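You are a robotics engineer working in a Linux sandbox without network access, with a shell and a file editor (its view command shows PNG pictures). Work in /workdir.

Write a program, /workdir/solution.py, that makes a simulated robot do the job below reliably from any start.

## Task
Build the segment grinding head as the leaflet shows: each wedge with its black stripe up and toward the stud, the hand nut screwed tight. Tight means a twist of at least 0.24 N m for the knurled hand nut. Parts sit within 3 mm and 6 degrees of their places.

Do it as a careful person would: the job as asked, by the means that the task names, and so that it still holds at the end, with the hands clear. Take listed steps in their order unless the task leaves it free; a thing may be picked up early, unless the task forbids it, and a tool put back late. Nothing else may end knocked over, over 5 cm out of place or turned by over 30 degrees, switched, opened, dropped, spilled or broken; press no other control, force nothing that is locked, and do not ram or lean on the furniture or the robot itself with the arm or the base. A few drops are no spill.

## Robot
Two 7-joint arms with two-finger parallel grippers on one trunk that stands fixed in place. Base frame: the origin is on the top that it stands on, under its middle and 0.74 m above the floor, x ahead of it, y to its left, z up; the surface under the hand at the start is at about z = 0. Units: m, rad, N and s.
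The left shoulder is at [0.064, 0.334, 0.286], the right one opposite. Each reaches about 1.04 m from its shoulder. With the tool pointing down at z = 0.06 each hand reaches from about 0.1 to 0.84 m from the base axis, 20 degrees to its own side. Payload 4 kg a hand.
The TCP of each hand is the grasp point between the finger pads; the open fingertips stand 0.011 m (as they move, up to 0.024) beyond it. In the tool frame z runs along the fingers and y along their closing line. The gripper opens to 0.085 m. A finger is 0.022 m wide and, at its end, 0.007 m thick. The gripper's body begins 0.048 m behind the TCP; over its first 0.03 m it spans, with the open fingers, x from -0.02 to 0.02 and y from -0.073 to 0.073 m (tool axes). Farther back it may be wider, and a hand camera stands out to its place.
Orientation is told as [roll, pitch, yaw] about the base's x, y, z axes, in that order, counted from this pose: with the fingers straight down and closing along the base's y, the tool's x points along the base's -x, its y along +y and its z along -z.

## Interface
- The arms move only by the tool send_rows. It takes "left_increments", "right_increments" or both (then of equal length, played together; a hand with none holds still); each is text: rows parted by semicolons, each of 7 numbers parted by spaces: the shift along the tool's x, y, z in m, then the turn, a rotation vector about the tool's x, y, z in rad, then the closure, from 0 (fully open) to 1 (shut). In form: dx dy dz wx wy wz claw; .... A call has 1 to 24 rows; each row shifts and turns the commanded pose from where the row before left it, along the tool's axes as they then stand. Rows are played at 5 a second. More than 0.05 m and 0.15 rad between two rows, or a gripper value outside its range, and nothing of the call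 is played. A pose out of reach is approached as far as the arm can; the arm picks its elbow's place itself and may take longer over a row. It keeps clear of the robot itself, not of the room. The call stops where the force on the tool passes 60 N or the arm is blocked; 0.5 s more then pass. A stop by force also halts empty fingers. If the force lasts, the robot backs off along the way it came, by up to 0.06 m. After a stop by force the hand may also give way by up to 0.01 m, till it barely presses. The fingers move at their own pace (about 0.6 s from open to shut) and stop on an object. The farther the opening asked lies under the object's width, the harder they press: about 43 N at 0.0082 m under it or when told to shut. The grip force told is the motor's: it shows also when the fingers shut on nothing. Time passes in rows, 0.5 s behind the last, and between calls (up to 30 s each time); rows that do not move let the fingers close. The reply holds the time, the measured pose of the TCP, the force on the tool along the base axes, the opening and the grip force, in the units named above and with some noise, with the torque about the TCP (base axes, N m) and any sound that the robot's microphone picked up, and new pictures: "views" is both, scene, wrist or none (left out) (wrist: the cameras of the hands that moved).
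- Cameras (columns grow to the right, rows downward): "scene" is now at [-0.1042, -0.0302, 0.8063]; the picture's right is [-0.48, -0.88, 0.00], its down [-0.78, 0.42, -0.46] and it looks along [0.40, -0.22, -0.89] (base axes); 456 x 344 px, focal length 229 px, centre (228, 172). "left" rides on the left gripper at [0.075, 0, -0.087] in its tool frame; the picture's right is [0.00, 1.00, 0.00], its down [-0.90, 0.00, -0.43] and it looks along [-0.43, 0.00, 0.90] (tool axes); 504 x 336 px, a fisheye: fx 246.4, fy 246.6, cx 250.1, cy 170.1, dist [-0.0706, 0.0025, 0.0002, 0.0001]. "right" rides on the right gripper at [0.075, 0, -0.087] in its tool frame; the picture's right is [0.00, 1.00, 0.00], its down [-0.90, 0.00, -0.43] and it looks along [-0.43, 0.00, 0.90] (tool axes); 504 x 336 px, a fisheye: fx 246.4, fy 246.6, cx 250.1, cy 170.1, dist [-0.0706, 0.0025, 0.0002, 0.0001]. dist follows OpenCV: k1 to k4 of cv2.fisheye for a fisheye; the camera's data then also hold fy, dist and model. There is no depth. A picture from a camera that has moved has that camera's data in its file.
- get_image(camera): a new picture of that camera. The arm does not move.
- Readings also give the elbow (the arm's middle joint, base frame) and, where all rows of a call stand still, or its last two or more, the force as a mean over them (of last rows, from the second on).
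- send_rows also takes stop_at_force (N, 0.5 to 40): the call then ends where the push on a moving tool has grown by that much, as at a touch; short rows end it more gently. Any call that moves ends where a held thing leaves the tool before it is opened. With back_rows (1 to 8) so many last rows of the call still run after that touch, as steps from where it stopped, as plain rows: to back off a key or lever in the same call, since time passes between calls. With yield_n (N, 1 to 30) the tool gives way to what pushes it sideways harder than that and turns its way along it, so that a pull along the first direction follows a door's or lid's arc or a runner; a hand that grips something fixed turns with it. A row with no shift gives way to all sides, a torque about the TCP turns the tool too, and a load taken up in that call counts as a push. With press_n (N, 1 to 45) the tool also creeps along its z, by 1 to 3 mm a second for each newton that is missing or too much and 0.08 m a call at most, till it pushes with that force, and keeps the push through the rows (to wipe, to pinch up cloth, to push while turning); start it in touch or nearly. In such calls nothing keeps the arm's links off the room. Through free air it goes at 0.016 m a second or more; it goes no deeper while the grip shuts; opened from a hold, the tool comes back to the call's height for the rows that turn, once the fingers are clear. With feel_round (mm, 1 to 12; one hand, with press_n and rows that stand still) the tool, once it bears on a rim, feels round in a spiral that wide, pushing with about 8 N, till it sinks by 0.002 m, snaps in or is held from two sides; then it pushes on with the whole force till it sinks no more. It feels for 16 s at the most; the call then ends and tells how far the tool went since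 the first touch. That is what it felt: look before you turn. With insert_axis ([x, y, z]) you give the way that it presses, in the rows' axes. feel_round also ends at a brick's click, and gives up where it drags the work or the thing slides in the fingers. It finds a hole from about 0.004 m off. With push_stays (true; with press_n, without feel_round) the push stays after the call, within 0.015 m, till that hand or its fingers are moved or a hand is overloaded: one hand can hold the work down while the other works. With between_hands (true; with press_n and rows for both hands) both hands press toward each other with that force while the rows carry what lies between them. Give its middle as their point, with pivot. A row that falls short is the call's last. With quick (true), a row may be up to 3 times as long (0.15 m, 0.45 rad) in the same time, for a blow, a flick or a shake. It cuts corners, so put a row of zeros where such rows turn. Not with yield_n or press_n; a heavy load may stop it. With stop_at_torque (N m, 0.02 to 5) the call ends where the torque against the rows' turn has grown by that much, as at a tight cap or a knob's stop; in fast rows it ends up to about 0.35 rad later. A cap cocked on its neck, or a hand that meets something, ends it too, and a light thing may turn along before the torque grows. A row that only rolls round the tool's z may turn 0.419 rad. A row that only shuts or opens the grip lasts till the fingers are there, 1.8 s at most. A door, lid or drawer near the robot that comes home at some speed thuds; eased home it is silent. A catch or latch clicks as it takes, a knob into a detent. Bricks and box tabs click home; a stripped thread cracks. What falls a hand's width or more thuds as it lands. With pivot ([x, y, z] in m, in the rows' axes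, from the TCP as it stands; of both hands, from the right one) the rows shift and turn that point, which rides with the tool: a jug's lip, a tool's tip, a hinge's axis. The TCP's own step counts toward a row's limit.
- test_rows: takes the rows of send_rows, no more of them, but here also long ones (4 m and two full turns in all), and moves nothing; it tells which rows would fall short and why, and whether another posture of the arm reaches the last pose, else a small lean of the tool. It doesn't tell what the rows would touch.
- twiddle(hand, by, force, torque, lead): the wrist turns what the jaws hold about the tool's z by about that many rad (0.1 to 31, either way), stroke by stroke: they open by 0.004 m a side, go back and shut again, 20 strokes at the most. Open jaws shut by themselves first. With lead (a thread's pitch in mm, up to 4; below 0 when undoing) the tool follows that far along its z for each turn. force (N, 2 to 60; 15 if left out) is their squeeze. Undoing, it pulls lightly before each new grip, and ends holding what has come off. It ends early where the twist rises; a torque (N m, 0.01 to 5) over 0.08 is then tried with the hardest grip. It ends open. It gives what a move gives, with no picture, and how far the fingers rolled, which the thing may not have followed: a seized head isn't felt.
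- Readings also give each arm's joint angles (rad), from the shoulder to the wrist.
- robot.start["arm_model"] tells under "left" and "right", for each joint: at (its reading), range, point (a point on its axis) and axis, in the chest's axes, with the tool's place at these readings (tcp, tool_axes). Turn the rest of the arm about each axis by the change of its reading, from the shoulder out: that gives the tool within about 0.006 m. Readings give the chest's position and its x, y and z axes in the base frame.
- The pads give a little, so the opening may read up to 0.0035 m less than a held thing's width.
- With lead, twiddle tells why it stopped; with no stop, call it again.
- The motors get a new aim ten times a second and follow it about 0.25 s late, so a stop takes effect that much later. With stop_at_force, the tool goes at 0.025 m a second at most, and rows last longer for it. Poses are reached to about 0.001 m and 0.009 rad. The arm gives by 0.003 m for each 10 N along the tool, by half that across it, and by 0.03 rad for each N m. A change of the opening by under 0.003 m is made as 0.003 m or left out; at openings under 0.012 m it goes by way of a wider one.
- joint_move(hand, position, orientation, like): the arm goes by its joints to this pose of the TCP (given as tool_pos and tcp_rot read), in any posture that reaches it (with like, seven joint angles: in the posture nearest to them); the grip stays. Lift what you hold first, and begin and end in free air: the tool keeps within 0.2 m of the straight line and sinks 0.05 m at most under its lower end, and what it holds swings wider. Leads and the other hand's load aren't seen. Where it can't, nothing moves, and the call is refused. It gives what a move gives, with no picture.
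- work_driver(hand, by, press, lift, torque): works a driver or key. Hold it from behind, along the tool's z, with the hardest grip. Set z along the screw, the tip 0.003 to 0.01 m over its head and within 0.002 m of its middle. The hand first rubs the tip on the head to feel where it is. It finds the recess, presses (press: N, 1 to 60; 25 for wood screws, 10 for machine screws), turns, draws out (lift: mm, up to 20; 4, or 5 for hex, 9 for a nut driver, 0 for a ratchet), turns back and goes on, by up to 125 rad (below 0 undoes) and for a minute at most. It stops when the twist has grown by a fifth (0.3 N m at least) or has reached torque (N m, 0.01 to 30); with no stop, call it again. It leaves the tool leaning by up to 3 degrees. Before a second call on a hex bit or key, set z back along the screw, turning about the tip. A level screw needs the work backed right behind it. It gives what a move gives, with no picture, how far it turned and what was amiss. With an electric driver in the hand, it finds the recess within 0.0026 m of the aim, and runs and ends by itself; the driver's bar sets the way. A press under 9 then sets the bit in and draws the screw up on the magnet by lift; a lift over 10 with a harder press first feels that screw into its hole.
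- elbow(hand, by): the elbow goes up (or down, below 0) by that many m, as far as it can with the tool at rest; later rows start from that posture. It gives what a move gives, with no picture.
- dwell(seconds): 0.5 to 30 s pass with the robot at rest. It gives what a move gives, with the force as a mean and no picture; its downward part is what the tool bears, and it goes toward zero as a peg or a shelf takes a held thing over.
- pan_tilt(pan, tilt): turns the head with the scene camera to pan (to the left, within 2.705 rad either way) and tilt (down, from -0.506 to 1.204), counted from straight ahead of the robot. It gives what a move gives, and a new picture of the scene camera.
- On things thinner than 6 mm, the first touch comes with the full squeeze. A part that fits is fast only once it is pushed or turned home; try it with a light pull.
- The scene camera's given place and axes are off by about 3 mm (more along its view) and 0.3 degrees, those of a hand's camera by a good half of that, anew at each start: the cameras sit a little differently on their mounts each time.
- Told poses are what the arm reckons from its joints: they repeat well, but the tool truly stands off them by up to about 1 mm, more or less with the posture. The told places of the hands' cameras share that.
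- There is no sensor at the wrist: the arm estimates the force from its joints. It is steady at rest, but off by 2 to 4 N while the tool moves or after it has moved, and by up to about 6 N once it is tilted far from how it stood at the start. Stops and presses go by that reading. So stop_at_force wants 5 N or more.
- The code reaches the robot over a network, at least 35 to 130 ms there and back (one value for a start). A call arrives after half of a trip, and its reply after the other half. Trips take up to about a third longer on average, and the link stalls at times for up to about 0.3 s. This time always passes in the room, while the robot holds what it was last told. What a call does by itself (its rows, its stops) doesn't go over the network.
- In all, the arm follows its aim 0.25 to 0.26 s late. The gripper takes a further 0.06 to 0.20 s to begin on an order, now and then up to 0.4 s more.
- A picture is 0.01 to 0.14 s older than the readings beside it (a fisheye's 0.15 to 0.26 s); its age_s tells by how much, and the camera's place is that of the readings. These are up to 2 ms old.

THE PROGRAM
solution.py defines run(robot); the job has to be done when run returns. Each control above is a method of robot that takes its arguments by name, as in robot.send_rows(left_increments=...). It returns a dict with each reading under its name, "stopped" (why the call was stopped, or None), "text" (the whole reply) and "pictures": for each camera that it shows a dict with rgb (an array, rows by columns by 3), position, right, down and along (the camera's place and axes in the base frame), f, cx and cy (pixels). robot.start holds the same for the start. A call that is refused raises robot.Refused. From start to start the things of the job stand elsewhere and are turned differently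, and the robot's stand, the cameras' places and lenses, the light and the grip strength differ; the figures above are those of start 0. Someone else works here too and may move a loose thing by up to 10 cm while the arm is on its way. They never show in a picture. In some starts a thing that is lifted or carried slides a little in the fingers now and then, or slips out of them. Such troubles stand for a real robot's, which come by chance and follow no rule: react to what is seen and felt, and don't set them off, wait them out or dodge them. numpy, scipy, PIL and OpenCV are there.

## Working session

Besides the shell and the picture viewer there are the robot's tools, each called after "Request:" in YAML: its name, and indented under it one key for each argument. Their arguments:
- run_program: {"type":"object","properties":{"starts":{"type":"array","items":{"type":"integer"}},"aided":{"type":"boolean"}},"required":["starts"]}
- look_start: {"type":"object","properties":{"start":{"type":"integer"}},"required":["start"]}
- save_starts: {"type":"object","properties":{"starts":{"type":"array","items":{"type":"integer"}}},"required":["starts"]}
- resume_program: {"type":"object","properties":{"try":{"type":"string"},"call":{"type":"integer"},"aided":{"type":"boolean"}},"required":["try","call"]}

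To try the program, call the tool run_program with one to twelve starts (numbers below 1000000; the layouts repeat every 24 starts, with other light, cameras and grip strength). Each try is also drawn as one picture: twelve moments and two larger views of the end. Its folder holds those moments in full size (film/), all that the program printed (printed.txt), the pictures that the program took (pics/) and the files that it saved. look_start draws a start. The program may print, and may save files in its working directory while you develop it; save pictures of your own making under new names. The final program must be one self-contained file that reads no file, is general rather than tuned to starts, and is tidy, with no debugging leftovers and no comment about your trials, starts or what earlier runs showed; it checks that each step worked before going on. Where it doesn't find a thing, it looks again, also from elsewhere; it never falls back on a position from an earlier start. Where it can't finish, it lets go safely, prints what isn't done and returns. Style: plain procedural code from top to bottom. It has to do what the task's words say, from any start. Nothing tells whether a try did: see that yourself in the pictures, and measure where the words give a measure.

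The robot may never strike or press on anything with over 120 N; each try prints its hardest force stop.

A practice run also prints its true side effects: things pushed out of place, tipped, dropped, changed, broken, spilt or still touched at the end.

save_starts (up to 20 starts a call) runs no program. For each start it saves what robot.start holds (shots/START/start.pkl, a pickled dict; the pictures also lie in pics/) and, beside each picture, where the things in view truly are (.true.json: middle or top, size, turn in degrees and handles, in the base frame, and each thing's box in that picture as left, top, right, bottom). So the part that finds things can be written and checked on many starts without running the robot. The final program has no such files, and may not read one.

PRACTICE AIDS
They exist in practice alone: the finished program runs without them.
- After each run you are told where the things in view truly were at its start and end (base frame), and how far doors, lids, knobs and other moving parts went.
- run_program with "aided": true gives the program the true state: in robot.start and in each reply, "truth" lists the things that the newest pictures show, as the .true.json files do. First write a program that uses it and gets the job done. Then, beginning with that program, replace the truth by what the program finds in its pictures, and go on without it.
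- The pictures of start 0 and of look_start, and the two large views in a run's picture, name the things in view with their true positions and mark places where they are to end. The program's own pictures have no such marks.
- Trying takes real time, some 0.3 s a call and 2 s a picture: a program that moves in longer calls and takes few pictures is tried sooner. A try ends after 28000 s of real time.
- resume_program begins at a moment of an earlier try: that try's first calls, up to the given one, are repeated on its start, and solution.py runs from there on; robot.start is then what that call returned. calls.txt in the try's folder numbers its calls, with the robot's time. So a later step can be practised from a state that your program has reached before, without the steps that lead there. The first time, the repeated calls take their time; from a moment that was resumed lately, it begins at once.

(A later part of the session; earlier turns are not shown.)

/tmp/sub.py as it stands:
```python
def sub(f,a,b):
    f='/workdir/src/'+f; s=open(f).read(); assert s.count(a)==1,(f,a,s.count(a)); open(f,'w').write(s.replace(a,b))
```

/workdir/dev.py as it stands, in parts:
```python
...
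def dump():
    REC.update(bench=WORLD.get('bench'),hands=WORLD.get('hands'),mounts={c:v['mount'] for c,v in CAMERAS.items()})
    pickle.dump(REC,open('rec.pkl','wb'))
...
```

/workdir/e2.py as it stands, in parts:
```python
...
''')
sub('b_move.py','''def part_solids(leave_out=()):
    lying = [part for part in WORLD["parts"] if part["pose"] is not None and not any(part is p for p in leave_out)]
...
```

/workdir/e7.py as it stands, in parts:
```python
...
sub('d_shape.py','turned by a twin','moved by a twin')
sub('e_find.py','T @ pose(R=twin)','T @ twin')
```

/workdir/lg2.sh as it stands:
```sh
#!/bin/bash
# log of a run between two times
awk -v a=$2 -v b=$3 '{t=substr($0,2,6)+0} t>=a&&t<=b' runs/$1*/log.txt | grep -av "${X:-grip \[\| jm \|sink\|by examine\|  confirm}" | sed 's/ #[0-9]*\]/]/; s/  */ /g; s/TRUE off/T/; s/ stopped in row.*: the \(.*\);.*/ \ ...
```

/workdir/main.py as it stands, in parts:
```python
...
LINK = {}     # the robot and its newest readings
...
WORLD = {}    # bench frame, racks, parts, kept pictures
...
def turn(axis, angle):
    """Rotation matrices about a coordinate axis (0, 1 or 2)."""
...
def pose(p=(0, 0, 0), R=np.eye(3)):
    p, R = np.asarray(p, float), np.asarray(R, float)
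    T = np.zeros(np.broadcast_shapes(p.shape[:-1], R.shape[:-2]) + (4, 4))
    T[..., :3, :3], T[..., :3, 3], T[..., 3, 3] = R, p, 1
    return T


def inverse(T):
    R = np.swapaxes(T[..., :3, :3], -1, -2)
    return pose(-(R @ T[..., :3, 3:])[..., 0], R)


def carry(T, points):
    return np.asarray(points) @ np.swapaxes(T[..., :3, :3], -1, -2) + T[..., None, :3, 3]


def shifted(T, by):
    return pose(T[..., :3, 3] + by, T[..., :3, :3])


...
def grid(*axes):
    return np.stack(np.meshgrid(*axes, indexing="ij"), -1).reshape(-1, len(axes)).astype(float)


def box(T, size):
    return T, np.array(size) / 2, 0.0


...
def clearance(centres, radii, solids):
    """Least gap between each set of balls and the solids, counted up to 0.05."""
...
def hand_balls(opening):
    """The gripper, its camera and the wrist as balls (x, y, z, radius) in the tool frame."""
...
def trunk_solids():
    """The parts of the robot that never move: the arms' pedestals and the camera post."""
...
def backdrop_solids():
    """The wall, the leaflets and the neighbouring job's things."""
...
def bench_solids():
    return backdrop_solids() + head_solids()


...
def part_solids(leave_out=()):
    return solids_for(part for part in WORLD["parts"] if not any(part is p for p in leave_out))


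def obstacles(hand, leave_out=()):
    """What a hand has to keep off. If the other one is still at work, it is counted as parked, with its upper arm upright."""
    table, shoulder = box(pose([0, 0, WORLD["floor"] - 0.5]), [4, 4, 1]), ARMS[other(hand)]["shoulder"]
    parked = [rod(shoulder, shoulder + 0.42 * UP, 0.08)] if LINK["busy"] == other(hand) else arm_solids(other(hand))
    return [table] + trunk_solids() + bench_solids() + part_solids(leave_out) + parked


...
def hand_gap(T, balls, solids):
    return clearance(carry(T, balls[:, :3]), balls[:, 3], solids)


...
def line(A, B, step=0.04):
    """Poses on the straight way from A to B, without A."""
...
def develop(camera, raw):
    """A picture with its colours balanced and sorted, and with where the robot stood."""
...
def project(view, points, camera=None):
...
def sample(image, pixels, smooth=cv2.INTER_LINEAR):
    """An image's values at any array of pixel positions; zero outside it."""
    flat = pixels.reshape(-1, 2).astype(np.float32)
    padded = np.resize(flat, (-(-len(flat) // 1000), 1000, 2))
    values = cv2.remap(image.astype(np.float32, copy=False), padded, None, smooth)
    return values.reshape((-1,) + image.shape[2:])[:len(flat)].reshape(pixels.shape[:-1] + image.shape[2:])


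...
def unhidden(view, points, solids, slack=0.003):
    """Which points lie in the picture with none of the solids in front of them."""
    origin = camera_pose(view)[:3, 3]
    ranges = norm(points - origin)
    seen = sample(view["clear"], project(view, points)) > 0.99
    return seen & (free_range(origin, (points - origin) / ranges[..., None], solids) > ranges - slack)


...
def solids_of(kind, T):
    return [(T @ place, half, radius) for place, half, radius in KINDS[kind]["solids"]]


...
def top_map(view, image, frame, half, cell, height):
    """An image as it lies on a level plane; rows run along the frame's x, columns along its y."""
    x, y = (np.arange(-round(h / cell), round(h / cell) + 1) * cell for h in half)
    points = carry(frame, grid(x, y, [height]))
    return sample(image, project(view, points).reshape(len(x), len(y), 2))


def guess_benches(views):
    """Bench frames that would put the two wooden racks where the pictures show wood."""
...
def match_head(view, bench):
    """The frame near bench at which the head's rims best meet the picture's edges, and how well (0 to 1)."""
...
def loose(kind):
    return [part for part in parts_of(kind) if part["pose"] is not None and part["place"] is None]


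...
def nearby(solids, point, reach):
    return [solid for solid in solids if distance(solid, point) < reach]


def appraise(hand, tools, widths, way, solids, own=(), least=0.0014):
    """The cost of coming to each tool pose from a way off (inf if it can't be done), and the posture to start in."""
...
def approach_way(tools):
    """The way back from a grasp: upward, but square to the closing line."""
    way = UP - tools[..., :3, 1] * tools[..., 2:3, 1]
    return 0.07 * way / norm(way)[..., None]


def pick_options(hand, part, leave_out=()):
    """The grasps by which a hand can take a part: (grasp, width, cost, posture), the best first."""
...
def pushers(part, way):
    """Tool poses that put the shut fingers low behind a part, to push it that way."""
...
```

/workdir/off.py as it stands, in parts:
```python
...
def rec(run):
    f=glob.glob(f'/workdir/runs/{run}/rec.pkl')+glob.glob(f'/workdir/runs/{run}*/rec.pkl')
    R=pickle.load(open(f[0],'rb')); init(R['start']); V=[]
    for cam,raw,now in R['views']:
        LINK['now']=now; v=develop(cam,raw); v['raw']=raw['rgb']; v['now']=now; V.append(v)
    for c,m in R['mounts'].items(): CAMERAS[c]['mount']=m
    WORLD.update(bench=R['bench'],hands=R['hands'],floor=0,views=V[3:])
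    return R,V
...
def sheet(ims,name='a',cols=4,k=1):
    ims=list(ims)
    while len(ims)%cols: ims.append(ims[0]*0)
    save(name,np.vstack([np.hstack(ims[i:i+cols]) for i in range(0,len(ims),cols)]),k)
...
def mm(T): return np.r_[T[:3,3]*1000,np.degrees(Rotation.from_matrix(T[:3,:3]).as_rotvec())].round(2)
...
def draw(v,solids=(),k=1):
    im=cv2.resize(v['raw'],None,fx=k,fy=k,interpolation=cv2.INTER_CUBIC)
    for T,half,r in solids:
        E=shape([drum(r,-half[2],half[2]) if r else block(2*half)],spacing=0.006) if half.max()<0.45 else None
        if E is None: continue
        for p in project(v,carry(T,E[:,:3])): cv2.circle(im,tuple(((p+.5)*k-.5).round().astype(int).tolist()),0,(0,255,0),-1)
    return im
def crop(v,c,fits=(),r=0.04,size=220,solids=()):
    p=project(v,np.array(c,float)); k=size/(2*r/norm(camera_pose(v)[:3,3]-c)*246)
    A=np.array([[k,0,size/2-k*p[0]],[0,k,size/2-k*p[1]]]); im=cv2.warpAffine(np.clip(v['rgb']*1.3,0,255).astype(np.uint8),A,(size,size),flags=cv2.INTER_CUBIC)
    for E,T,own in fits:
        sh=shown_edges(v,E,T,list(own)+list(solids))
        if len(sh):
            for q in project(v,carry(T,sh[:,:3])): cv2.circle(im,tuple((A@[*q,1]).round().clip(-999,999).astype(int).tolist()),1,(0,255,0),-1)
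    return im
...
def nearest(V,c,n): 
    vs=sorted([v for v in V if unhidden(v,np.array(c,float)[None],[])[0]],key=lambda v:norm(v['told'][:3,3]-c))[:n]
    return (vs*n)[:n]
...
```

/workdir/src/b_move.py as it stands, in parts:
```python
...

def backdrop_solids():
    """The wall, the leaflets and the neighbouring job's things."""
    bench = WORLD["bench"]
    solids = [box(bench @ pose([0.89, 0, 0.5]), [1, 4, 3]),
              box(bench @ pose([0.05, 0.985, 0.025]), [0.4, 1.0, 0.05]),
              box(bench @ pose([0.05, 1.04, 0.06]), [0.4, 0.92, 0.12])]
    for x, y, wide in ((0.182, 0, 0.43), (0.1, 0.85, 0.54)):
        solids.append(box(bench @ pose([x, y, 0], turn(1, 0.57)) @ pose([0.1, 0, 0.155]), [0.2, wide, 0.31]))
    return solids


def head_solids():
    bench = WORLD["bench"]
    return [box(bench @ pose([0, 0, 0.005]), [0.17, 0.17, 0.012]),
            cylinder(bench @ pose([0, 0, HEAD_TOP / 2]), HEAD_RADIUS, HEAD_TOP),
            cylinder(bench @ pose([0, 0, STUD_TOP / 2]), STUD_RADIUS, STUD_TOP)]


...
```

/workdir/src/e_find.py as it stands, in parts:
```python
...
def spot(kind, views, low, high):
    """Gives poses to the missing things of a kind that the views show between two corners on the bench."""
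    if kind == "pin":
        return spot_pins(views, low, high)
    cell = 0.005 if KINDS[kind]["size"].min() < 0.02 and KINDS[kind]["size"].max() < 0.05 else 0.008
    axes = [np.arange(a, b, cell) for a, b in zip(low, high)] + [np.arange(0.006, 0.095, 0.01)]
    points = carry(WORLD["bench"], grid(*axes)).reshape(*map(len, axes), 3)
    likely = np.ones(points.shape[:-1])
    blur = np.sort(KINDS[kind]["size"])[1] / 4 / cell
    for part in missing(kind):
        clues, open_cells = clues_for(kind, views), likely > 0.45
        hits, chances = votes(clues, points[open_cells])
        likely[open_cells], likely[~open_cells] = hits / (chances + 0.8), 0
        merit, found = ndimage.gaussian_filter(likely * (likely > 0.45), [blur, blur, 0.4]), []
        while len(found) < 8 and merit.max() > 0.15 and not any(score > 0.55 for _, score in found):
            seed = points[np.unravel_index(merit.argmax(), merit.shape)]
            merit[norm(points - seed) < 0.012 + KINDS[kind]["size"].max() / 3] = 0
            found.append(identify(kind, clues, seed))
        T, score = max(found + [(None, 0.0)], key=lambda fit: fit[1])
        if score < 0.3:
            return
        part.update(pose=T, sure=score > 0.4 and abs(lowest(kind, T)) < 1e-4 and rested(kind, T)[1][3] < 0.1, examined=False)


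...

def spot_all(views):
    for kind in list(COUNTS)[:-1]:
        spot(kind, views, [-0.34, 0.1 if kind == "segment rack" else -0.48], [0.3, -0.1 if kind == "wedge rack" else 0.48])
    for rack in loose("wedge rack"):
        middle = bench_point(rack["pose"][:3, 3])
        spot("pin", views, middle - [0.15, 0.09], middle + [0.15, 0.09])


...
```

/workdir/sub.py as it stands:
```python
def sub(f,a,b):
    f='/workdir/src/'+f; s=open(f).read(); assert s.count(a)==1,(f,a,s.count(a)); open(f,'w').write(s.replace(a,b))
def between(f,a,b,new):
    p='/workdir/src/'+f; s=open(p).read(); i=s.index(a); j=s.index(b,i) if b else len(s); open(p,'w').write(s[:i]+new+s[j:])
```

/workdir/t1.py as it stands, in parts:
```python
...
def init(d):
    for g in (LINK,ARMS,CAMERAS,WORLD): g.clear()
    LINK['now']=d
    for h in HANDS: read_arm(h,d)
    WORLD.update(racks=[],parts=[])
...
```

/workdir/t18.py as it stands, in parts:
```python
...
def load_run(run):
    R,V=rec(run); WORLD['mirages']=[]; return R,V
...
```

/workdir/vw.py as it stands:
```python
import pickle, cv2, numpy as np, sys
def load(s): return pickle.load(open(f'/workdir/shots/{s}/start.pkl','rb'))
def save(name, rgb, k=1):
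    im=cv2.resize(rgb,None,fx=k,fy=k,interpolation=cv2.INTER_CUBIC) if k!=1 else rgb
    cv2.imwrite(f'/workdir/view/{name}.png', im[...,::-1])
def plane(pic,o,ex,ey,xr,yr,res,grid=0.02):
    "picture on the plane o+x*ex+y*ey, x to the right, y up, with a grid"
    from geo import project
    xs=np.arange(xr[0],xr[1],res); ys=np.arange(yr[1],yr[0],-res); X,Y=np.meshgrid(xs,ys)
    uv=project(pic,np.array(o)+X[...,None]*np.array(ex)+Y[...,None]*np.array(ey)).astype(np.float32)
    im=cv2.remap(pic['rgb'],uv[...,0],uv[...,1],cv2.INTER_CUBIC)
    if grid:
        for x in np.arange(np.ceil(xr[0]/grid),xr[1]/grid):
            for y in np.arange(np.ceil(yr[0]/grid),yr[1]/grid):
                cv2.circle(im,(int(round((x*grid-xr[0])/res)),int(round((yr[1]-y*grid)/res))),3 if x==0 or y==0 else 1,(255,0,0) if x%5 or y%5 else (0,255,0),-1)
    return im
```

```bash
cd /workdir; for s in 16 19 20; do echo == $s; N=32 W=110 ./lg2.sh 022_start$s 40 1300; cat runs/022_start$s/printed.txt | head -5 | cut -c1-100; done
```

```text
== 16
[ 65.2] stock {'disc': (0, 1), 'segment': (0, 1), 'pin': (0, 1)} ['right']
[ 121.1] pins [('0.23', '[ -10.3 -240.6 28.5] up [ 0. -0. 1.]', 'T [0.1 0.4 0.5] tilt 0 (mine 0)')]
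[ 121.1] plan pin right head cost 0.6 [ -10.3 -240.6 28.5] up [ 0. -0. 1.] w 10 tilt 0
[ 133.2] FORGET pin by note [ -11. -239. 169.]
[ 135.2] TAKE FAILED 0.0101 0.0
[ 148.3] pins [('0.29', '[ -9.7 -240.6 28.4] up [ 0. -0. 1.]', 'T [-0.5 0.4 0.6] tilt 0 (mine 0)'), ('0.23', '
[ 168.3] pins [('0.22', '[ -11. -239.4 28.4] ', 'T [ 0.8 -0.8 0.6] tilt 0 (mine 0)')]
[ 168.3] plan pin right head cost 0.6 [ -11. -239.4 28.4]  w 10 tilt 0
[ 179.9] FORGET pin by note [ -10. -239. 168.]
[ 181.9] TAKE FAILED 0.0101 0.0
[ 195.0] pins [('0.34', '[ -10.6 -239.4 28.4] up [ 0. -0. 1.]', 'T [-0.6 0.3 0.6] tilt 0 (mine 0)'), ('0.22', 
[ 216.8] pins [('0.25', '[ -10.5 -239. 28.5] ', 'T [-0.7 -0.1 0.5] tilt 0 (mine 0)'), ('0.05', '[ -3.9 -242. 4
[ 216.8] plan pin right head cost 0.7 [ -10.5 -239. 28.5]  w 10 tilt 0
[ 238.1] plan pin right head cost 0.6 [ -69.5 -241.5 28.4]  w 10 tilt 0
[ 269.7] plan sleeve right head cost 1.5 [116.2 -53.9 6.5]  w 28 tilt 0
[ 282.9] FORGET sleeve by note [116. -53. 122.]
[ 284.9] TAKE FAILED 0.028 0.0
[ 299.3] identify sleeve 3 0.54 [134.5 -34.8 14.1] up [0.67 0.74 0. ] T [-0.4 0.1 -0.1] tilt 90 (mine 90)
[ 299.3] plan sleeve right PUSH cost 1.4 [134.5 -34.8 14.1] up [0.67 0.74 0. ] w 0 tilt 0
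[ 328.6] SHOVED [ 7. -37. 0.] [138.8 -65. 14.1] up [0.68 0.73 0. ]
[ 348.1] identify sleeve 3 0.38 [145.7 -59.3 14.1] up [ 0.39 -0.92 -0. ] T [ 0.5 0.6 -0.1] tilt 90 (mine 90)
[ 348.1] plan sleeve right PUSH cost 1.3 [145.7 -59.3 14.1] up [ 0.39 -0.92 -0. ] w 0 tilt 0
[ 365.4] SHOVED [-13. -36. 0.] [135.8 -86.5 14.1] up [ 0.38 -0.92 0. ]
[ 387.8] identify sleeve 3 0.41 [133.4 -77.2 14.1] up [-0.31 -0.95 -0. ] T [-0.1 0.5 -0.1] tilt 90 (mine 90)
[ 387.8] plan sleeve right PUSH cost 1.3 [133.4 -77.2 14.1] up [-0.31 -0.95 -0. ] w 0 tilt 0
[ 404.6] SHOVED [-13. -36. 0.] [ 123.4 -104.8 14.1] up [-0.31 -0.95 0. ]
[ 416.4] identify sleeve 3 0.40 [ 123. -103.2 14.1] up [-0.32 -0.95 -0. ] T [ 0.4 -0.5 -0.1] tilt 90 (mine 90)
[ 416.4] plan sleeve right PUSH cost 1.4 [ 123. -103.2 14.1] up [-0.32 -0.95 -0. ] w 0 tilt 0
[ 442.7] SHOVED [29. 24. 0.] [146.4 -85.1 14.1] up [-0.32 -0.95 -0. ]
[ 458.3] identify sleeve 3 0.39 [140.4 -90.2 14.1] up [0.75 0.66 0. ] T [-0.1 0.6 -0.1] tilt 90 (mine 90)
[ 458.3] plan sleeve right PUSH cost 1.3 [140.4 -90.2 14.1] up [0.75 0.66 0. ] w 0 tilt 0
[ 474.7] SHOVED [ -7. -37. 0.] [ 136. -119.2 14.1] up [ 0.75 0.66 -0. ]
Not done: fitting of sleeve, wedge, disc, segment, nut.
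VERDICT {'segment': (6, 245.5, 0), 'wedge': (6, 294.6, 145), 'pin': (2, 1.2, 0), 'sleeve': (1, 306.0
== 19
[ 66.1] survey
[ 148.6] stock {'segment': (1, 0), 'sleeve': (1, 0)} ['right']
[ 148.6] plan pin right head cost 0.8 [ 13.3 -202.8 28.4]  w 10 tilt 0
[ 168.2] FORGET pin by note [ 13. -203. 169.]
[ 170.3] TAKE FAILED 0.01 0.0
[ 183.0] pins [('0.28', '[ 6.2 -208.5 28.3] ', 'T [3. 2.9 0.7] tilt 14 (mine 0)'), ('0.22', '[-10.6 -67.3 58. 
[ 203.6] pins [('0.30', '[ 5.5 -207.8 28.4] ', 'T [3.7 2.2 0.6] tilt 14 (mine 0)'), ('0.04', '[ 1.8 -211.6 40.
[ 203.6] plan pin right head cost 0.7 [ 5.5 -207.8 28.4]  w 10 tilt 0
[ 215.7] FORGET pin by note [ 6. -208. 169.]
[ 217.7] TAKE FAILED 0.0095 0.0
[ 230.4] pins [('0.34', '[ 4. -208.3 28.4] ', 'T [1.3 2.8 0.6] tilt 12 (mine 0)'), ('0.14', '[ 184.9 -278.7 5.
[ 249.8] pins [('0.31', '[ 4.3 -208.6 28.3] ', 'T [1. 3.1 0.7] tilt 12 (mine 0)'), ('0.03', '[ 10.7 -212.1 40.
[ 249.8] plan pin right head cost 0.7 [ 4.3 -208.6 28.3]  w 10 tilt 0
[ 276.8] stop: send_rows stopped in row 2 (right hand): it sank and bears again, or is held from two sides; th
[ 289.0] FELT [-2.36 -6.49 6.41] stopped in row 2 (right hand): it sank and bears again, or is held fro
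[ 294.2] plan pin right head cost 0.6 [ -47.2 -206.2 28.4]  w 10 tilt 0
[ 297.9] NOT CONFIRMED 0.22 [0. 0. 0.] T [-5.6 3.7 0.6] tilt 0 (mine 0)
[ 297.9] CLOSE IN FAILED
[ 310.0] pins [('0.34', '[ -52.4 -201.1 28.4] ', 'T [-0.4 -1.4 0.6] tilt 0 (mine 0)'), ('0.04', '[ -45.8 -204.
[ 310.0] plan pin right head cost 0.7 [ -52.4 -201.1 28.4]  w 10 tilt 0
[ 318.6] CLOSE IN FAILED
[ 332.1] pins [('0.33', '[ -52. -201.3 28.4] ', 'T [-0.8 -1.2 0.6] tilt 0 (mine 0)'), ('0.04', '[ -57.6 -205.9
[ 332.1] plan pin right head cost 1.2 [ -52. -201.3 28.4]  w 10 tilt 0
[ 368.8] survey
[ 404.2] identify sleeve 10 0.08 [ 227.1 -263. 6.5]  T [-317.9 -63.8 0.5] tilt 0 (mine 0)
[ 404.2] survey
[ 489.3] identify sleeve 28 0.09 [ 224.9 -258.6 14.1] up [-0.53 0.85 0. ] T [-315.8 -68.3 -7.1] tilt 0 (mine 9
[ 507.5] cpu 64.5 pictures 92
Not done: fitting of sleeve, wedge, disc, segment, nut.
VERDICT {'segment': (6, 259.4, 0), 'wedge': (6, 283.3, 180), 'pin': (2, 0.9, 0), 'sleeve': (1, 343.4
== 20
[ 58.1] stock {'pin': (0, 2)} ['right']
[ 91.8] pins [('0.28', '[ -44.6 -223.2 28.4] ', 'T [ 0.2 -0.5 0.6] tilt 0 (mine 0)')]
[ 106.1] pins [('0.22', '[ 13.1 -209.7 28.4] ', 'T [ 0.5 -1.1 0.6] tilt 0 (mine 0)'), ('0.03', '[ 19.7 -212.6 
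[ 106.1] plan pin right head cost 0.8 [ 13.1 -209.7 28.4]  w 10 tilt 0
[ 118.0] FORGET pin by note [ 14. -209. 169.]
[ 120.0] TAKE FAILED 0.0099 0.0
[ 133.2] pins [('0.34', '[ 13.5 -209.6 28.4] ', 'T [ 0.1 -1.2 0.6] tilt 0 (mine 0)'), ('0.14', '[ 65.4 -44.4 6
[ 151.6] pins [('0.33', '[ 13.7 -210.5 28.4] ', 'T [-0.1 -0.4 0.6] tilt 0 (mine 0)')]
[ 151.6] plan pin right head cost 0.9 [ 13.7 -210.5 28.4]  w 10 tilt 0
[ 163.1] FORGET pin by note [ 13. -210. 169.]
[ 165.1] TAKE FAILED 0.0099 0.0
[ 178.2] pins [('0.41', '[ 13.7 -208.1 28.4] ', 'T [-0.1 -0.7 0.6] tilt 0 (mine 0)'), ('0.13', '[-11.4 -63.8 6
[ 178.2] plan pin right head cost 0.9 [ 13.7 -208.1 28.4]  w 10 tilt 0
[ 203.0] plan pin right head cost 0.6 [ -44.6 -223.2 28.4]  w 10 tilt 0
[ 236.3] plan sleeve right head cost 3.0 [111.8 6.1 6.5]  w 28 tilt 15
[ 254.5] FORGET sleeve by note [ 51. 1. 193.]
[ 256.6] travel failed right
[ 257.3] DELIVER FAILED lost
[ 269.3] identify sleeve 3 0.60 [46.7 -2.6 61.4]  T [ 0.5 -0.4 1.6] tilt 0 (mine 0)
[ 290.9] identify sleeve 3 0.54 [47. -2.6 60.8]  T [ 0.2 -0.3 2.2] tilt 0 (mine 0)
[ 290.9] plan sleeve right head cost 1.7 [47. -2.6 60.8]  w 28 tilt 0
[ 328.9] plan wedge right TABLE cost 11.1 [-128.3 77.4 20. ]  w 14 tilt 30
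[ 340.2] FORGET wedge by note [-114. 78. 142.]
[ 342.2] TAKE FAILED 0.0156 0.0
[ 357.3] identify wedge 3 0.49 [-120.6 47.2 5.4] up [ 0.42 -0.9 0.12] T [-0. 0.4 -0.4] tilt 83 (mine 83)
[ 357.3] plan wedge right head cost 1.8 [149.4 105.9 20. ]  w 30 tilt 0
[ 387.2] plan wedge right head cost 1.9 [-142.2 -231.8 20. ]  w 30 tilt 0
[ 410.2] plan wedge right head cost 2.1 [ -52.4 -312.7 20. ]  w 30 tilt 0
[ 436.3] plan wedge right head cost 2.0 [ 23.4 -353.5 20. ]  w 30 tilt 15
[ 458.1] plan wedge right head cost 1.2 [ 117.8 -347.9 20. ]  w 30 tilt 0
[ 484.7] plan segment right TABLE cost 8.1 [-186. 42.4 42.5]  w 50 tilt 30
[ 499.7] set down
Not done: fitting of wedge, disc, segment, nut.
VERDICT {'segment': (7, 303.9, 90), 'wedge': (6, 88.9, 83), 'pin': (2, 1.6, 0), 'sleeve': (1, 0.9, 0
```

```bash
cd /workdir; cat > t24.py <<'E'
from t18 import *
R,V=load_run('022_start19')
ims=[];ms=[]
for c,col in (([0.255, -0.752, 0.007],'cream'),):
  c=np.array(c); vs=nearest(V[:36],c,6)
  ims+=[crop(v,c,r=.05,size=200) for v in vs]
  ims+=[crop({**v,'rgb':np.dstack([v['colours'][col]*190.]*3)},c,r=.05,size=200) for v in vs]
  for v in vs:
    rgb=sample(v['rgb'],project(v,c+np.array([[.01,0,.0065],[-.01,0,.0065],[.04,0,-.007]]))); l=np.log(rgb+4); print(rgb.round().tolist(),(l[:,0]-l[:,1]).round(2),(l[:,1]-l[:,2]).round(2))
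print(CAMERAS['right']['greys'])
sheet(ims,cols=6)
k=R['kept'][0]; print([(p['kind'],None if p['pose'] is None else (p['pose'][:3,3]*1000).round()) for p in k['parts'] if p['kind']=='segment'])
E
python3 t24.py
```

```text
[[196.0, 189.0, 172.0], [186.0, 179.0, 163.0], [113.0, 113.0, 112.0]] [0.03 0.04 0.  ] [0.09 0.09 0.  ]
[[191.0, 185.0, 169.0], [196.0, 190.0, 176.0], [121.0, 121.0, 119.0]] [0.04 0.03 0.  ] [0.09 0.08 0.01]
[[181.0, 175.0, 158.0], [188.0, 181.0, 167.0], [104.0, 90.0, 64.0]] [0.04 0.04 0.14] [0.1  0.08 0.32]
[[198.0, 191.0, 175.0], [192.0, 185.0, 169.0], [109.0, 110.0, 109.0]] [ 0.04  0.04 -0.  ] [0.08 0.08 0.  ]
[[198.0, 190.0, 174.0], [206.0, 198.0, 181.0], [117.0, 116.0, 115.0]] [0.04 0.04 0.01] [0.09 0.09 0.01]
[[217.0, 209.0, 192.0], [220.0, 213.0, 196.0], [125.0, 124.0, 124.0]] [0.04 0.03 0.  ] [0.08 0.08 0.01]
[array([0.957, 1.006, 1.036]), array([0.956, 1.005, 1.039]), array([0.957, 1.004, 1.038]), array([0.957, 1.005, 1.038]), array([0.958, 1.005, 1.037])]
[('segment', array([ 210., -395.,   42.])), ('segment', array([ 480., -329.,   42.])), ('segment', array([ 394., -293.,   42.])), ('segment', array([  85., -228.,   42.])), ('segment', array([ 400., -128.,   42.])), ('segment', None)]
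```

View /workdir/view/a.png

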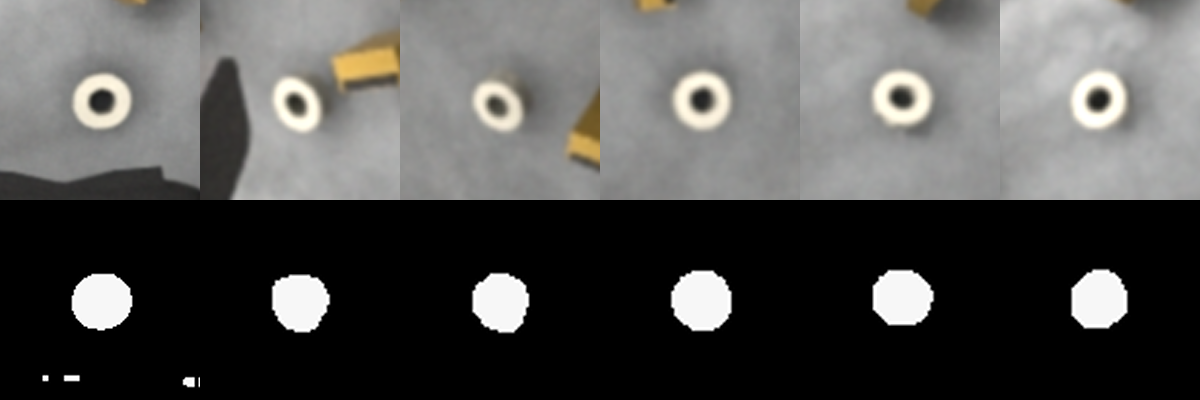

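```bash
cd /workdir; cat > t24.py <<'E'
from t18 import *
R,V=load_run('022_start19'); print(mm(R['bench']))
ims=[]
for c in ([.2,.2,.04],[.22,-.26,0]):
  c=carry(R['bench'],[c])[0]; ims+=[draw(v,backdrop_solids()[3:4]) for v in nearest(V[:36],c,1)]
sheet(ims,cols=2)
E
python3 t24.py; grep -a "identify sleeve" runs/022_start19/log.txt | cut -c1-80 | head -9
```

```text
[ 345.53 -425.45   -0.     -0.     -0.      0.06]
[ 404.2 #343]   identify sleeve 10 0.08 [ 227.1 -263.     6.5] up [-0. -0.  1.] 
[ 404.2 #343]   identify sleeve 10 0.13 [ 207.2 -244.2   12.6] up [-0.81 -0.32  
[ 404.2 #343]   identify sleeve 10 0.10 [ 208.9 -244.9   14.1] up [-0.97 -0.24  
[ 404.2 #343]   identify sleeve 10 0.13 [ 215.5 -249.     7.3] up [-0.48 -0.63  
[ 404.2 #343]   identify sleeve 10 0.10 [ 221.3 -252.1   14.1] up [ 0.3  -0.95  
[ 404.2 #343]   identify sleeve 10 0.14 [ 209.7 -244.6   19.3] up [-0.78 -0.61 -
[ 404.2 #343]   identify sleeve 10 0.09 [ 218.2 -252.4   14.8] up [ 0. -0.  1.] 
[ 404.2 #343]   identify sleeve 10 0.08 [ 215.  -251.7   14.1] up [0.56 0.83 0. 
[ 489.3 #422]   identify sleeve 28 0.09 [ 224.9 -258.6   14.1] up [-0.53  0.85  
```

View /workdir/view/a.png

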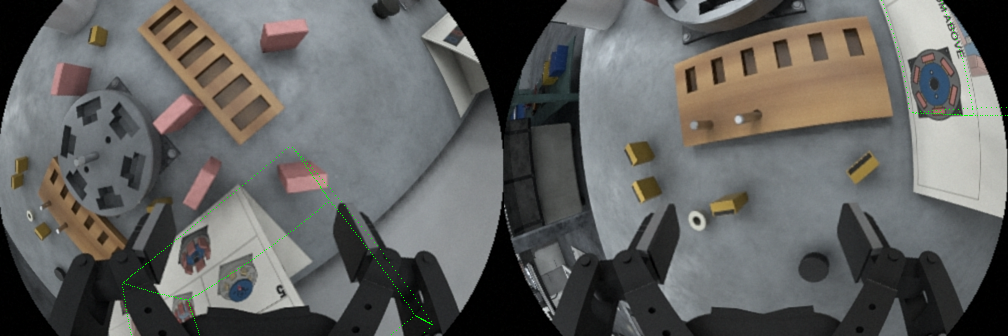

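```bash
cd /workdir; cat t1.py | head -40; ls shots | tr '\n' ' '; sed -n '/finding the head/,/^def find_head/p' src/d_shape.py
```

```text
from vw import *
import main as M, time
from main import *
np.set_printoptions(precision=3,suppress=True)
def init(d):
    for g in (LINK,ARMS,CAMERAS,WORLD): g.clear()
    LINK['now']=d
    for h in HANDS: read_arm(h,d)
    WORLD.update(racks=[],parts=[])
if __name__=='__main__':
  for s in range(24):
    d=load(s); init(d); t=time.time()
    views=[develop(c,p) for c,p in d['pictures'].items()]
    G=guess_benches(views); b,sc=match_head(views[0],G[0])
    f=lambda T:(T[:2,3],round(np.degrees(np.arctan2(T[1,0],T[0,0]))))
    print(s,len(G),*f(G[0]),*f(b),round(sc,2),round(time.time()-t,1))
0 1 10 11 12 13 14 15 16 17 18 19 2 20 21 22 23 3 4 5 6 7 8 9 # ---------------------------------------------------------------- finding the head

def top_map(view, image, frame, half, cell, height):
    """An image as it lies on a level plane; rows run along the frame's x, columns along its y."""
    x, y = (np.arange(-round(h / cell), round(h / cell) + 1) * cell for h in half)
    points = carry(frame, grid(x, y, [height]))
    return sample(image, project(view, points).reshape(len(x), len(y), 2))


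def guess_benches(views):
    """Bench frames that would put the two wooden racks where the pictures show wood."""
    middle, cell, half = pose([0.3, 0, 0]), 0.01, (0.7, 1.2)
    wood = np.max([top_map(v, v["colours"]["wood"] & v["clear"], middle, half, cell, 0.015) for v in views], 0)
    wood = cv2.GaussianBlur(wood, (0, 0), 2)
    guesses = []
    for yaw in np.radians(np.arange(-80, 81, 4)):
        local = grid(*[np.arange(-35, 36) * cell] * 2, [0]) @ turn(2, yaw)
        racks = (np.abs(local[:, 0]) < 0.125) & (np.abs(np.abs(local[:, 1]) - 0.205) < 0.045)
        score = cv2.filter2D(wood, -1, (racks / racks.sum()).reshape(71, 71), borderType=cv2.BORDER_CONSTANT)
        for i, j in np.argwhere((score == ndimage.maximum_filter(score, 21)) & (score > 0.08)):
            guesses.append((score[i, j], middle @ pose([i * cell - half[0], j * cell - half[1], 0], turn(2, yaw))))
    kept = []
    for _, bench in sorted(guesses, key=lambda guess: -guess[0]):
        if all(difference(bench, known)[0] > 0.12 for known in kept):
            kept.append(bench)
    return kept


def match_head(view, bench):
    """The frame near bench at which the head's rims best meet the picture's edges, and how well (0 to 1)."""
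    cell, half = 0.001, 0.2
    grey = top_map(view, np.log(view["rgb"].mean(-1) + 20), bench, (half, half), cell, HEAD_TOP)
    slope = cv2.Sobel(grey, cv2.CV_32F, 0, 1) + 1j * cv2.Sobel(grey, cv2.CV_32F, 1, 0)
    field = slope ** 2 / (np.abs(slope) ** 2 + 0.1 ** 2)
    points, tangents = HEAD_EDGES[:, :3], HEAD_EDGES[:, 3:6]
    best = (-1, bench)
    for yaw in np.radians(np.arange(-29, 30, 2)):
        R = turn(2, yaw)
        cells, along = np.round(points @ R.T / cell).astype(int) + 100, tangents @ R.T
        stamp = np.zeros((201, 201), complex)
        stamp[cells[:, 0], cells[:, 1]] = -(along[:, 0] + 1j * along[:, 1]) ** 2 / len(points)
        score = sum(cv2.matchTemplate(part(field).astype(np.float32), part(stamp).astype(np.float32), cv2.TM_CCORR)
                    for part in (np.real, np.imag))
        i, j = np.unravel_index(score.argmax(), score.shape)
        if score[i, j] > best[0]:
            best = (score[i, j], bench @ pose([(i + 100) * cell - half, (j + 100) * cell - half, 0], R))
    return best[1], best[0]


def calibrate(hand):
    """Pictures the head from all round, to learn its place and how the hand's camera sits on its mount."""
    views = []
    for k in range(4):
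        middle = WORLD["bench"][:3, 3] + HEAD_TOP * UP
        side = turn(2, polar(hand, pose(middle))[0] + (k - 1.5) * np.pi / 2)[:, 0]
        view = look_at(hand, middle, [0.31, 0.36] if k % 2 == 0 else [0.21, 0.25, 0.3], side=side, limit=4)
        if view is None:
            continue
        if not views:
            bench, score = match_head(view, WORLD["bench"])
            if score < 0.3:
                continue
            WORLD["bench"] = bench
        views.append(view)
    if len(views) < 2:
        return False
    bench = WORLD["bench"]
    spread = np.array([0.02, 0.02, 1e-5, 1e-5, 1e-5, 0.1, 6e-4, 6e-4, 8e-4, 5e-4, 5e-4, 5e-4])
    shown = [shown_edges(view, HEAD_EDGES, bench, []) for view in views]
    x, met = refine(views, shown, lambda x, view: (nudged(bench, x), nudged(view["told"], x[6:])), 12,
                    lambda x: x / spread, [5, 4, 3, 3, 2, 2, 1.5])
    if np.concatenate(met).mean() < 0.35:
        return False
    WORLD["bench"], CAMERAS[hand]["mount"] = nudged(bench, x), nudged(np.eye(4), x[6:])
    WORLD["views"] += views
    return True


def find_head(views):
```

```bash
cd /workdir; cat > t26.py <<'E'
from off import *
import os
def benches():
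    if os.path.exists('view/benches.pkl'): return pickle.load(open('view/benches.pkl','rb'))
    B=[]
    for s in range(24):
        d=load(s); init(d); views=[develop(c,p) for c,p in d['pictures'].items()]
        B.append(max([match_head(views[0],g) for g in guess_benches(views)[:3]],key=lambda m:m[1])[0])
    pickle.dump(B,open('view/benches.pkl','wb')); return B
if __name__=='__main__':
  ims=[]
  for s,b in enumerate(benches()):
    d=load(s); init(d); WORLD['bench']=b; v=develop('scene',d['pictures']['scene'])
    im=np.clip(top_map(v,v['rgb'],b@pose([.25,.3,0]),(.35,.95),.006,0)[::-1,::-1],0,255).astype(np.uint8).copy()
    f=lambda x,y:(int(round((1.25-y)/.006)),int(round((.6-x)/.006)))
    for x,y,w in((0.182,0,.43),(.1,.85,.54)): cv2.line(im,f(x,y-w/2),f(x,y+w/2),(255,0,0),1)
    cv2.line(im,f(.39,-.65),f(.39,1.2),(0,255,255),1); cv2.rectangle(im,f(-.15,.485),f(.25,1.24),(0,255,0),1)
    cv2.putText(im,str(s),(3,14),0,.5,(255,255,0),1); ims.append(im)
  sheet(ims,cols=4)
E
python3 t26.py
```

```text
(no output)
```

View /workdir/view/a.png

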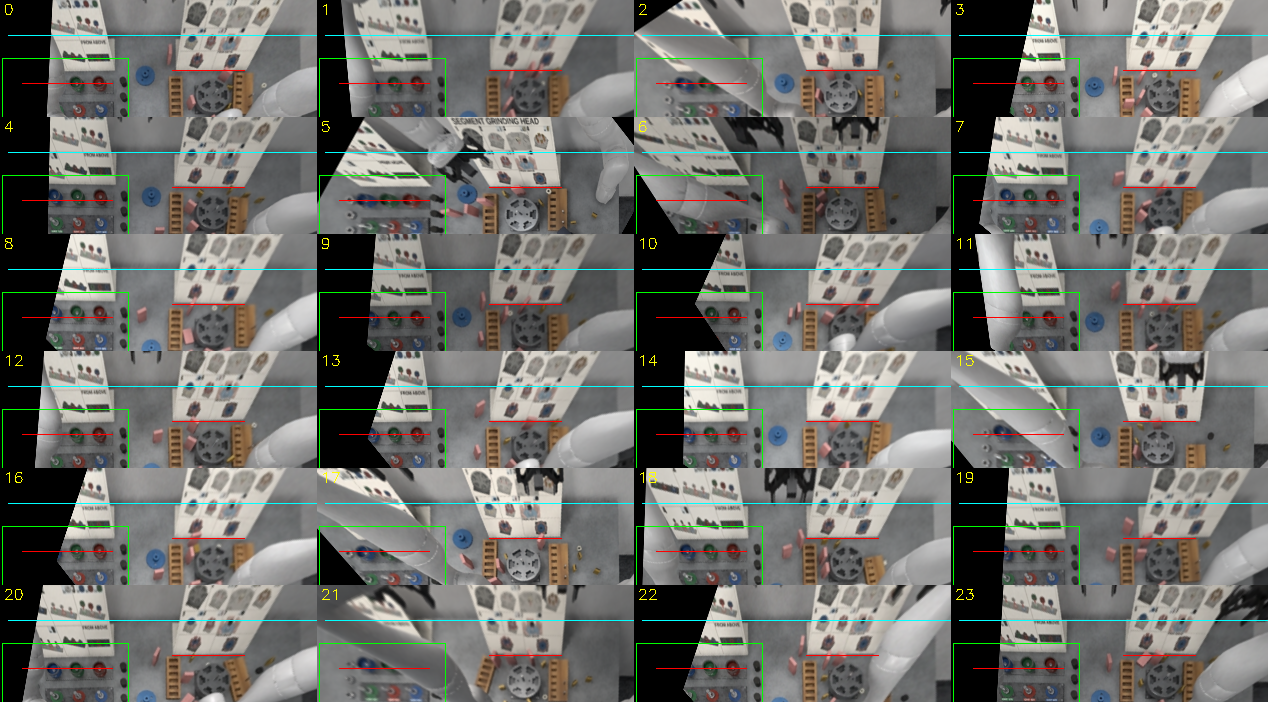

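```bash
cd /workdir; cat > e_.py <<'E'
from sub import *
between('b_move.py','def backdrop_solids','def head_solids','''def backdrop_solids():
    """The wall, the leaflets and the neighbouring job's things."""
    bench = WORLD["bench"]
    return [box(bench @ pose([0.89, 0, 0.5]), [1, 4, 3]),
            box(bench @ pose([0.05, 0.985, 0.025]), [0.4, 1.0, 0.05]),
            box(bench @ pose([0.05, 1.04, 0.06]), [0.4, 0.92, 0.12]),
            box(bench @ pose([0.16, 0.85, 0]) @ EASEL @ pose([0.1, 0, 0.155]), [0.2, 0.56, 0.31]),
            box(bench @ pose(WORLD["leaflet"]) @ EASEL @ pose([0.1, 0, 0.155]), [0.2, LEAFLET_WIDTH + 0.016, 0.31])]


''')
sub('b_move.py','''def backdrop_solids():''','''EASEL, LEAFLET_WIDTH = pose(R=turn(1, 0.57)), 0.42


def backdrop_solids():''')
sub('d_shape.py','''def calibrate(hand):''','''def find_leaflet(views):
    """Finds where the leaflet's foot stands: there its outline has paper on the inside and none on the outside."""
    def outline(margin):
        half = LEAFLET_WIDTH / 2 + margin
        return carry(EASEL, np.vstack([grid([0], [-half, half], np.linspace(0.02, 0.2, 12)), grid([0], np.linspace(-0.2, 0.2, 12), [-margin])]))

    feet = grid(np.arange(0.14, 0.24, 0.006), np.arange(-0.2, 0.2, 0.004), [0])
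    points = carry(WORLD["bench"] @ pose(feet), np.vstack([outline(-0.006), outline(0.006)]))
    total, weight = 0, 10
    for view in views:
        inside, outside = np.split(sample(np.log(view["rgb"][..., 0] + 20), project(view, points)), 2, 1)
        seen = np.logical_and(*np.split(unhidden(view, points, view["arms"] + trunk_solids()), 2, 1))
        total, weight = total + (seen * np.clip(inside - outside, -0.3, 0.3)).sum(1), weight + seen.sum(1)
    WORLD["leaflet"] = feet[np.argmax(total / weight)]


def calibrate(hand):''')
sub('d_shape.py','''                WORLD["bench"] = bench
                hands''','''                WORLD["bench"] = bench
                find_leaflet(views)
                hands''')
sub('e_find.py','''    spot_all(views)
    if any''','''    find_leaflet(views)
    spot_all(views)
    if any''')
sub('e_find.py','''        merit, found = ndimage.gaussian_filter(likely * (likely > 0.45), [blur, blur, 0.4]), []
        while len(found) < 8 and merit.max() > 0.15 and not any(score > 0.55 for _, score in found):
''','''        merit, around = (ndimage.gaussian_filter(likely * (likely > 0.45), [k * blur, k * blur, 0.4]) for k in (1, 4))
        merit, found = merit * (merit > 0.15) * (1 - around) ** 2, []
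        while len(found) < 10 and merit.max() > 0 and not any(score > 0.55 for _, score in found):
''')
s=open('/workdir/off.py').read()
s=s.replace("floor=0,views=V[3:])","floor=0,views=V[3:]); find_leaflet(V[:17])")
open('/workdir/off.py','w').write(s)
E
python3 e_.py; ./build.sh; cat > t27.py <<'E'
from t26 import *
for s,b in enumerate(benches()):
    d=load(s); init(d); WORLD['bench']=b; find_leaflet([develop(c,p) for c,p in d['pictures'].items()]); print(s,(WORLD['leaflet'][:2]*1000).round(),end='; ')
print()
for r in sorted(glob.glob('runs/02[12]*/rec.pkl')+glob.glob('runs/018*/rec.pkl')):
    R=pickle.load(open(r,'rb')); R['views']=R['views'][:17]; pickle.dump(R,open('/tmp/r.pkl','wb')); init(R['start']); V=[]
    for cam,raw,now in R['views']: LINK['now']=now; V.append(develop(cam,raw))
    WORLD['bench']=R['bench']; t=time.time(); find_leaflet(V); t=time.time()-t; a=WORLD['leaflet']; find_leaflet(V[:3]); print(r[9:-8],(a[:2]*1000).round(),(WORLD['leaflet'][:2]*1000).round(),round(t,1),end='; ')
E
python3 t27.py
```

```text
0 [176. -16.]; 1 [188.  -4.]; 2 [182.   4.]; 3 [188. -16.]; 4 [188. -12.]; 5 [182.   4.]; 6 [188.   0.]; 7 [194. -16.]; 8 [188. -12.]; 9 [188.   0.]; 10 [188. -12.]; 11 [182. -12.]; 12 [188.   0.]; 13 [188.   0.]; 14 [182.   0.]; 15 [170. -24.]; 16 [176.  -8.]; 17 [182.   4.]; 18 [188.  -4.]; 19 [182. -92.]; 20 [182.   0.]; 21 [176.   0.]; 22 [182.   0.]; 23 [194.  -8.]; 
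start10 [182.  -4.] [182.  -4.] 1.0; start17 [182.   4.] [182.   4.] 1.0; start18 [182.   0.] [182.  -8.] 0.9; start4 [182.   0.] [182.   4.] 0.8; start11 [182. -20.] [182. -20.] 0.7; start12 [182.   0.] [188.  -4.] 0.8; start13 [182.   0.] [182.  -8.] 0.8; start14 [182.  -4.] [182.  -8.] 0.7; start53 [182.   4.] [182.   4.] 1.1; start9 [182.  -4.] [182.  -4.] 0.9; start15 [176. -24.] [176. -28.] 1.0; start16 [176. -12.] [176. -16.] 0.9; start19 [176. -88.] [182. -96.] 0.8; start20 [182.   0.] [182.   0.] 0.8; 
```

```bash
cd /workdir; tail -8 runs/022_start20/log.txt | cut -c1-150; cat > t28.py <<'E'
"state at the end of a recorded run"
from t18 import *
def last_state(run,i=-1):
    R,V=load_run(run); f=R['travels'][i]; lf=WORLD['leaflet']; WORLD.update(f['world']); WORLD.setdefault('leaflet',lf); ARMS.update(f['arms']); LINK.update(now=f['now'],busy=f['busy']); return R,V
if __name__=='__main__':
    R,V=last_state(sys.argv[1]); kind=sys.argv[2]
    for part in loose(kind):
        T=part['pose']; print(mm(inverse(WORLD['bench'])@T),len(pick_options('right',part)[0]))
        things = trunk_solids() + bench_solids() + part_solids([part]); touch = min(clearance(carry(T, KINDS[kind]["skin"]), 0.0, things), 0) - 0.001; share = np.linspace(0, 1, 6)[:, None]; hand='right'
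        for far,angle in grid([.03,.08],np.arange(36)*np.pi/18):
            way=turn(2,angle)[:,0]
            if clearance(carry(shifted(T, share * far * way), KINDS[kind]["skin"]), 0.0, things).min() < touch: continue
            tools, push = pushers(part, way), (far + 0.008) * way; solids = nearby(obstacles(hand, [part]), T[:3, 3], 0.7)
            a=appraise(hand, tools, np.zeros(len(tools)), approach_way(tools), solids, solids_of(kind, T))[0]; b=appraise(hand, shifted(tools, push), np.zeros(len(tools)), approach_way(tools), solids)[0]
            print(far,round(np.degrees(angle)),(hand_gap(tools,hand_balls(SLACK),solids)>.0014).sum(),np.isfinite(a).sum(),np.isfinite(a+b).sum(),len(pick_options(hand,{**part,'pose':shifted(T,far*way)},[part])[2]),end=' | ')
        sheet([crop(v,T[:3,3],r=.15,size=300) for v in nearest(V[-12:],T[:3,3],2)],cols=2)
E
python3 t28.py 022_start20 wedge
```

```text
[ 499.7 #409]   set down
[ 508.0 #418]   sink  -> 
[ 510.1 #420] plan segment right TABLE cost 8.9 [-151.2  115.7   42.5] up [0. 0. 1.] w 18 tilt 30
[ 521.7 #424]   confirm 0.72 [-0.5  0.8  0. ] TRUE off [0.3 0.2 0.5] tilt 0 (mine 0)
[ 528.4 #429]   set down
[ 539.2 #438]   sink  -> 
[ 541.1 #440] NO PLAN wedge ['[-120.6   47.2    5.4] up [ 0.42 -0.9   0.12]'] 0
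[ 551.8 #442] cpu 77.2 pictures 80
[-120.58   47.19    5.43   81.06  -51.42   91.62] 0
0.03 60 34 9 3 0 | 0.03 70 39 12 3 0 | 0.03 80 31 11 3 0 | 0.03 90 28 6 4 0 | 0.03 100 18 7 1 0 | 0.03 110 2 0 0 0 | 0.03 120 0 0 0 0 | 0.03 130 0 0 0 0 | 0.03 140 0 0 0 0 | 0.03 150 0 0 0 0 | 0.03 160 0 0 0 0 | 0.03 170 0 0 0 0 | 0.03 180 0 0 0 0 | 0.03 190 0 0 0 0 | 0.03 200 0 0 0 0 | 0.03 210 0 0 0 0 | 0.03 220 0 0 0 0 | 0.03 230 1 0 0 0 | 0.03 240 6 0 0 0 | 0.03 250 12 1 1 0 | 0.03 260 23 0 0 0 | 0.03 270 26 2 1 0 | 0.03 280 25 2 0 0 | 0.08 120 0 0 0 2 | 0.08 150 0 0 0 4 | 0.08 160 0 0 0 4 | 0.08 170 0 0 0 4 | 0.08 180 0 0 0 6 | 0.08 190 0 0 0 10 | 0.08 200 0 0 0 10 | 0.08 210 0 0 0 10 | 0.08 220 0 0 0 10 | 0.08 230 1 0 0 10 | 0.08 240 6 0 0 12 | 0.08 250 12 1 1 0 | 0.08 260 23 0 0 0 | 0.08 270 26 2 2 0 | 
```

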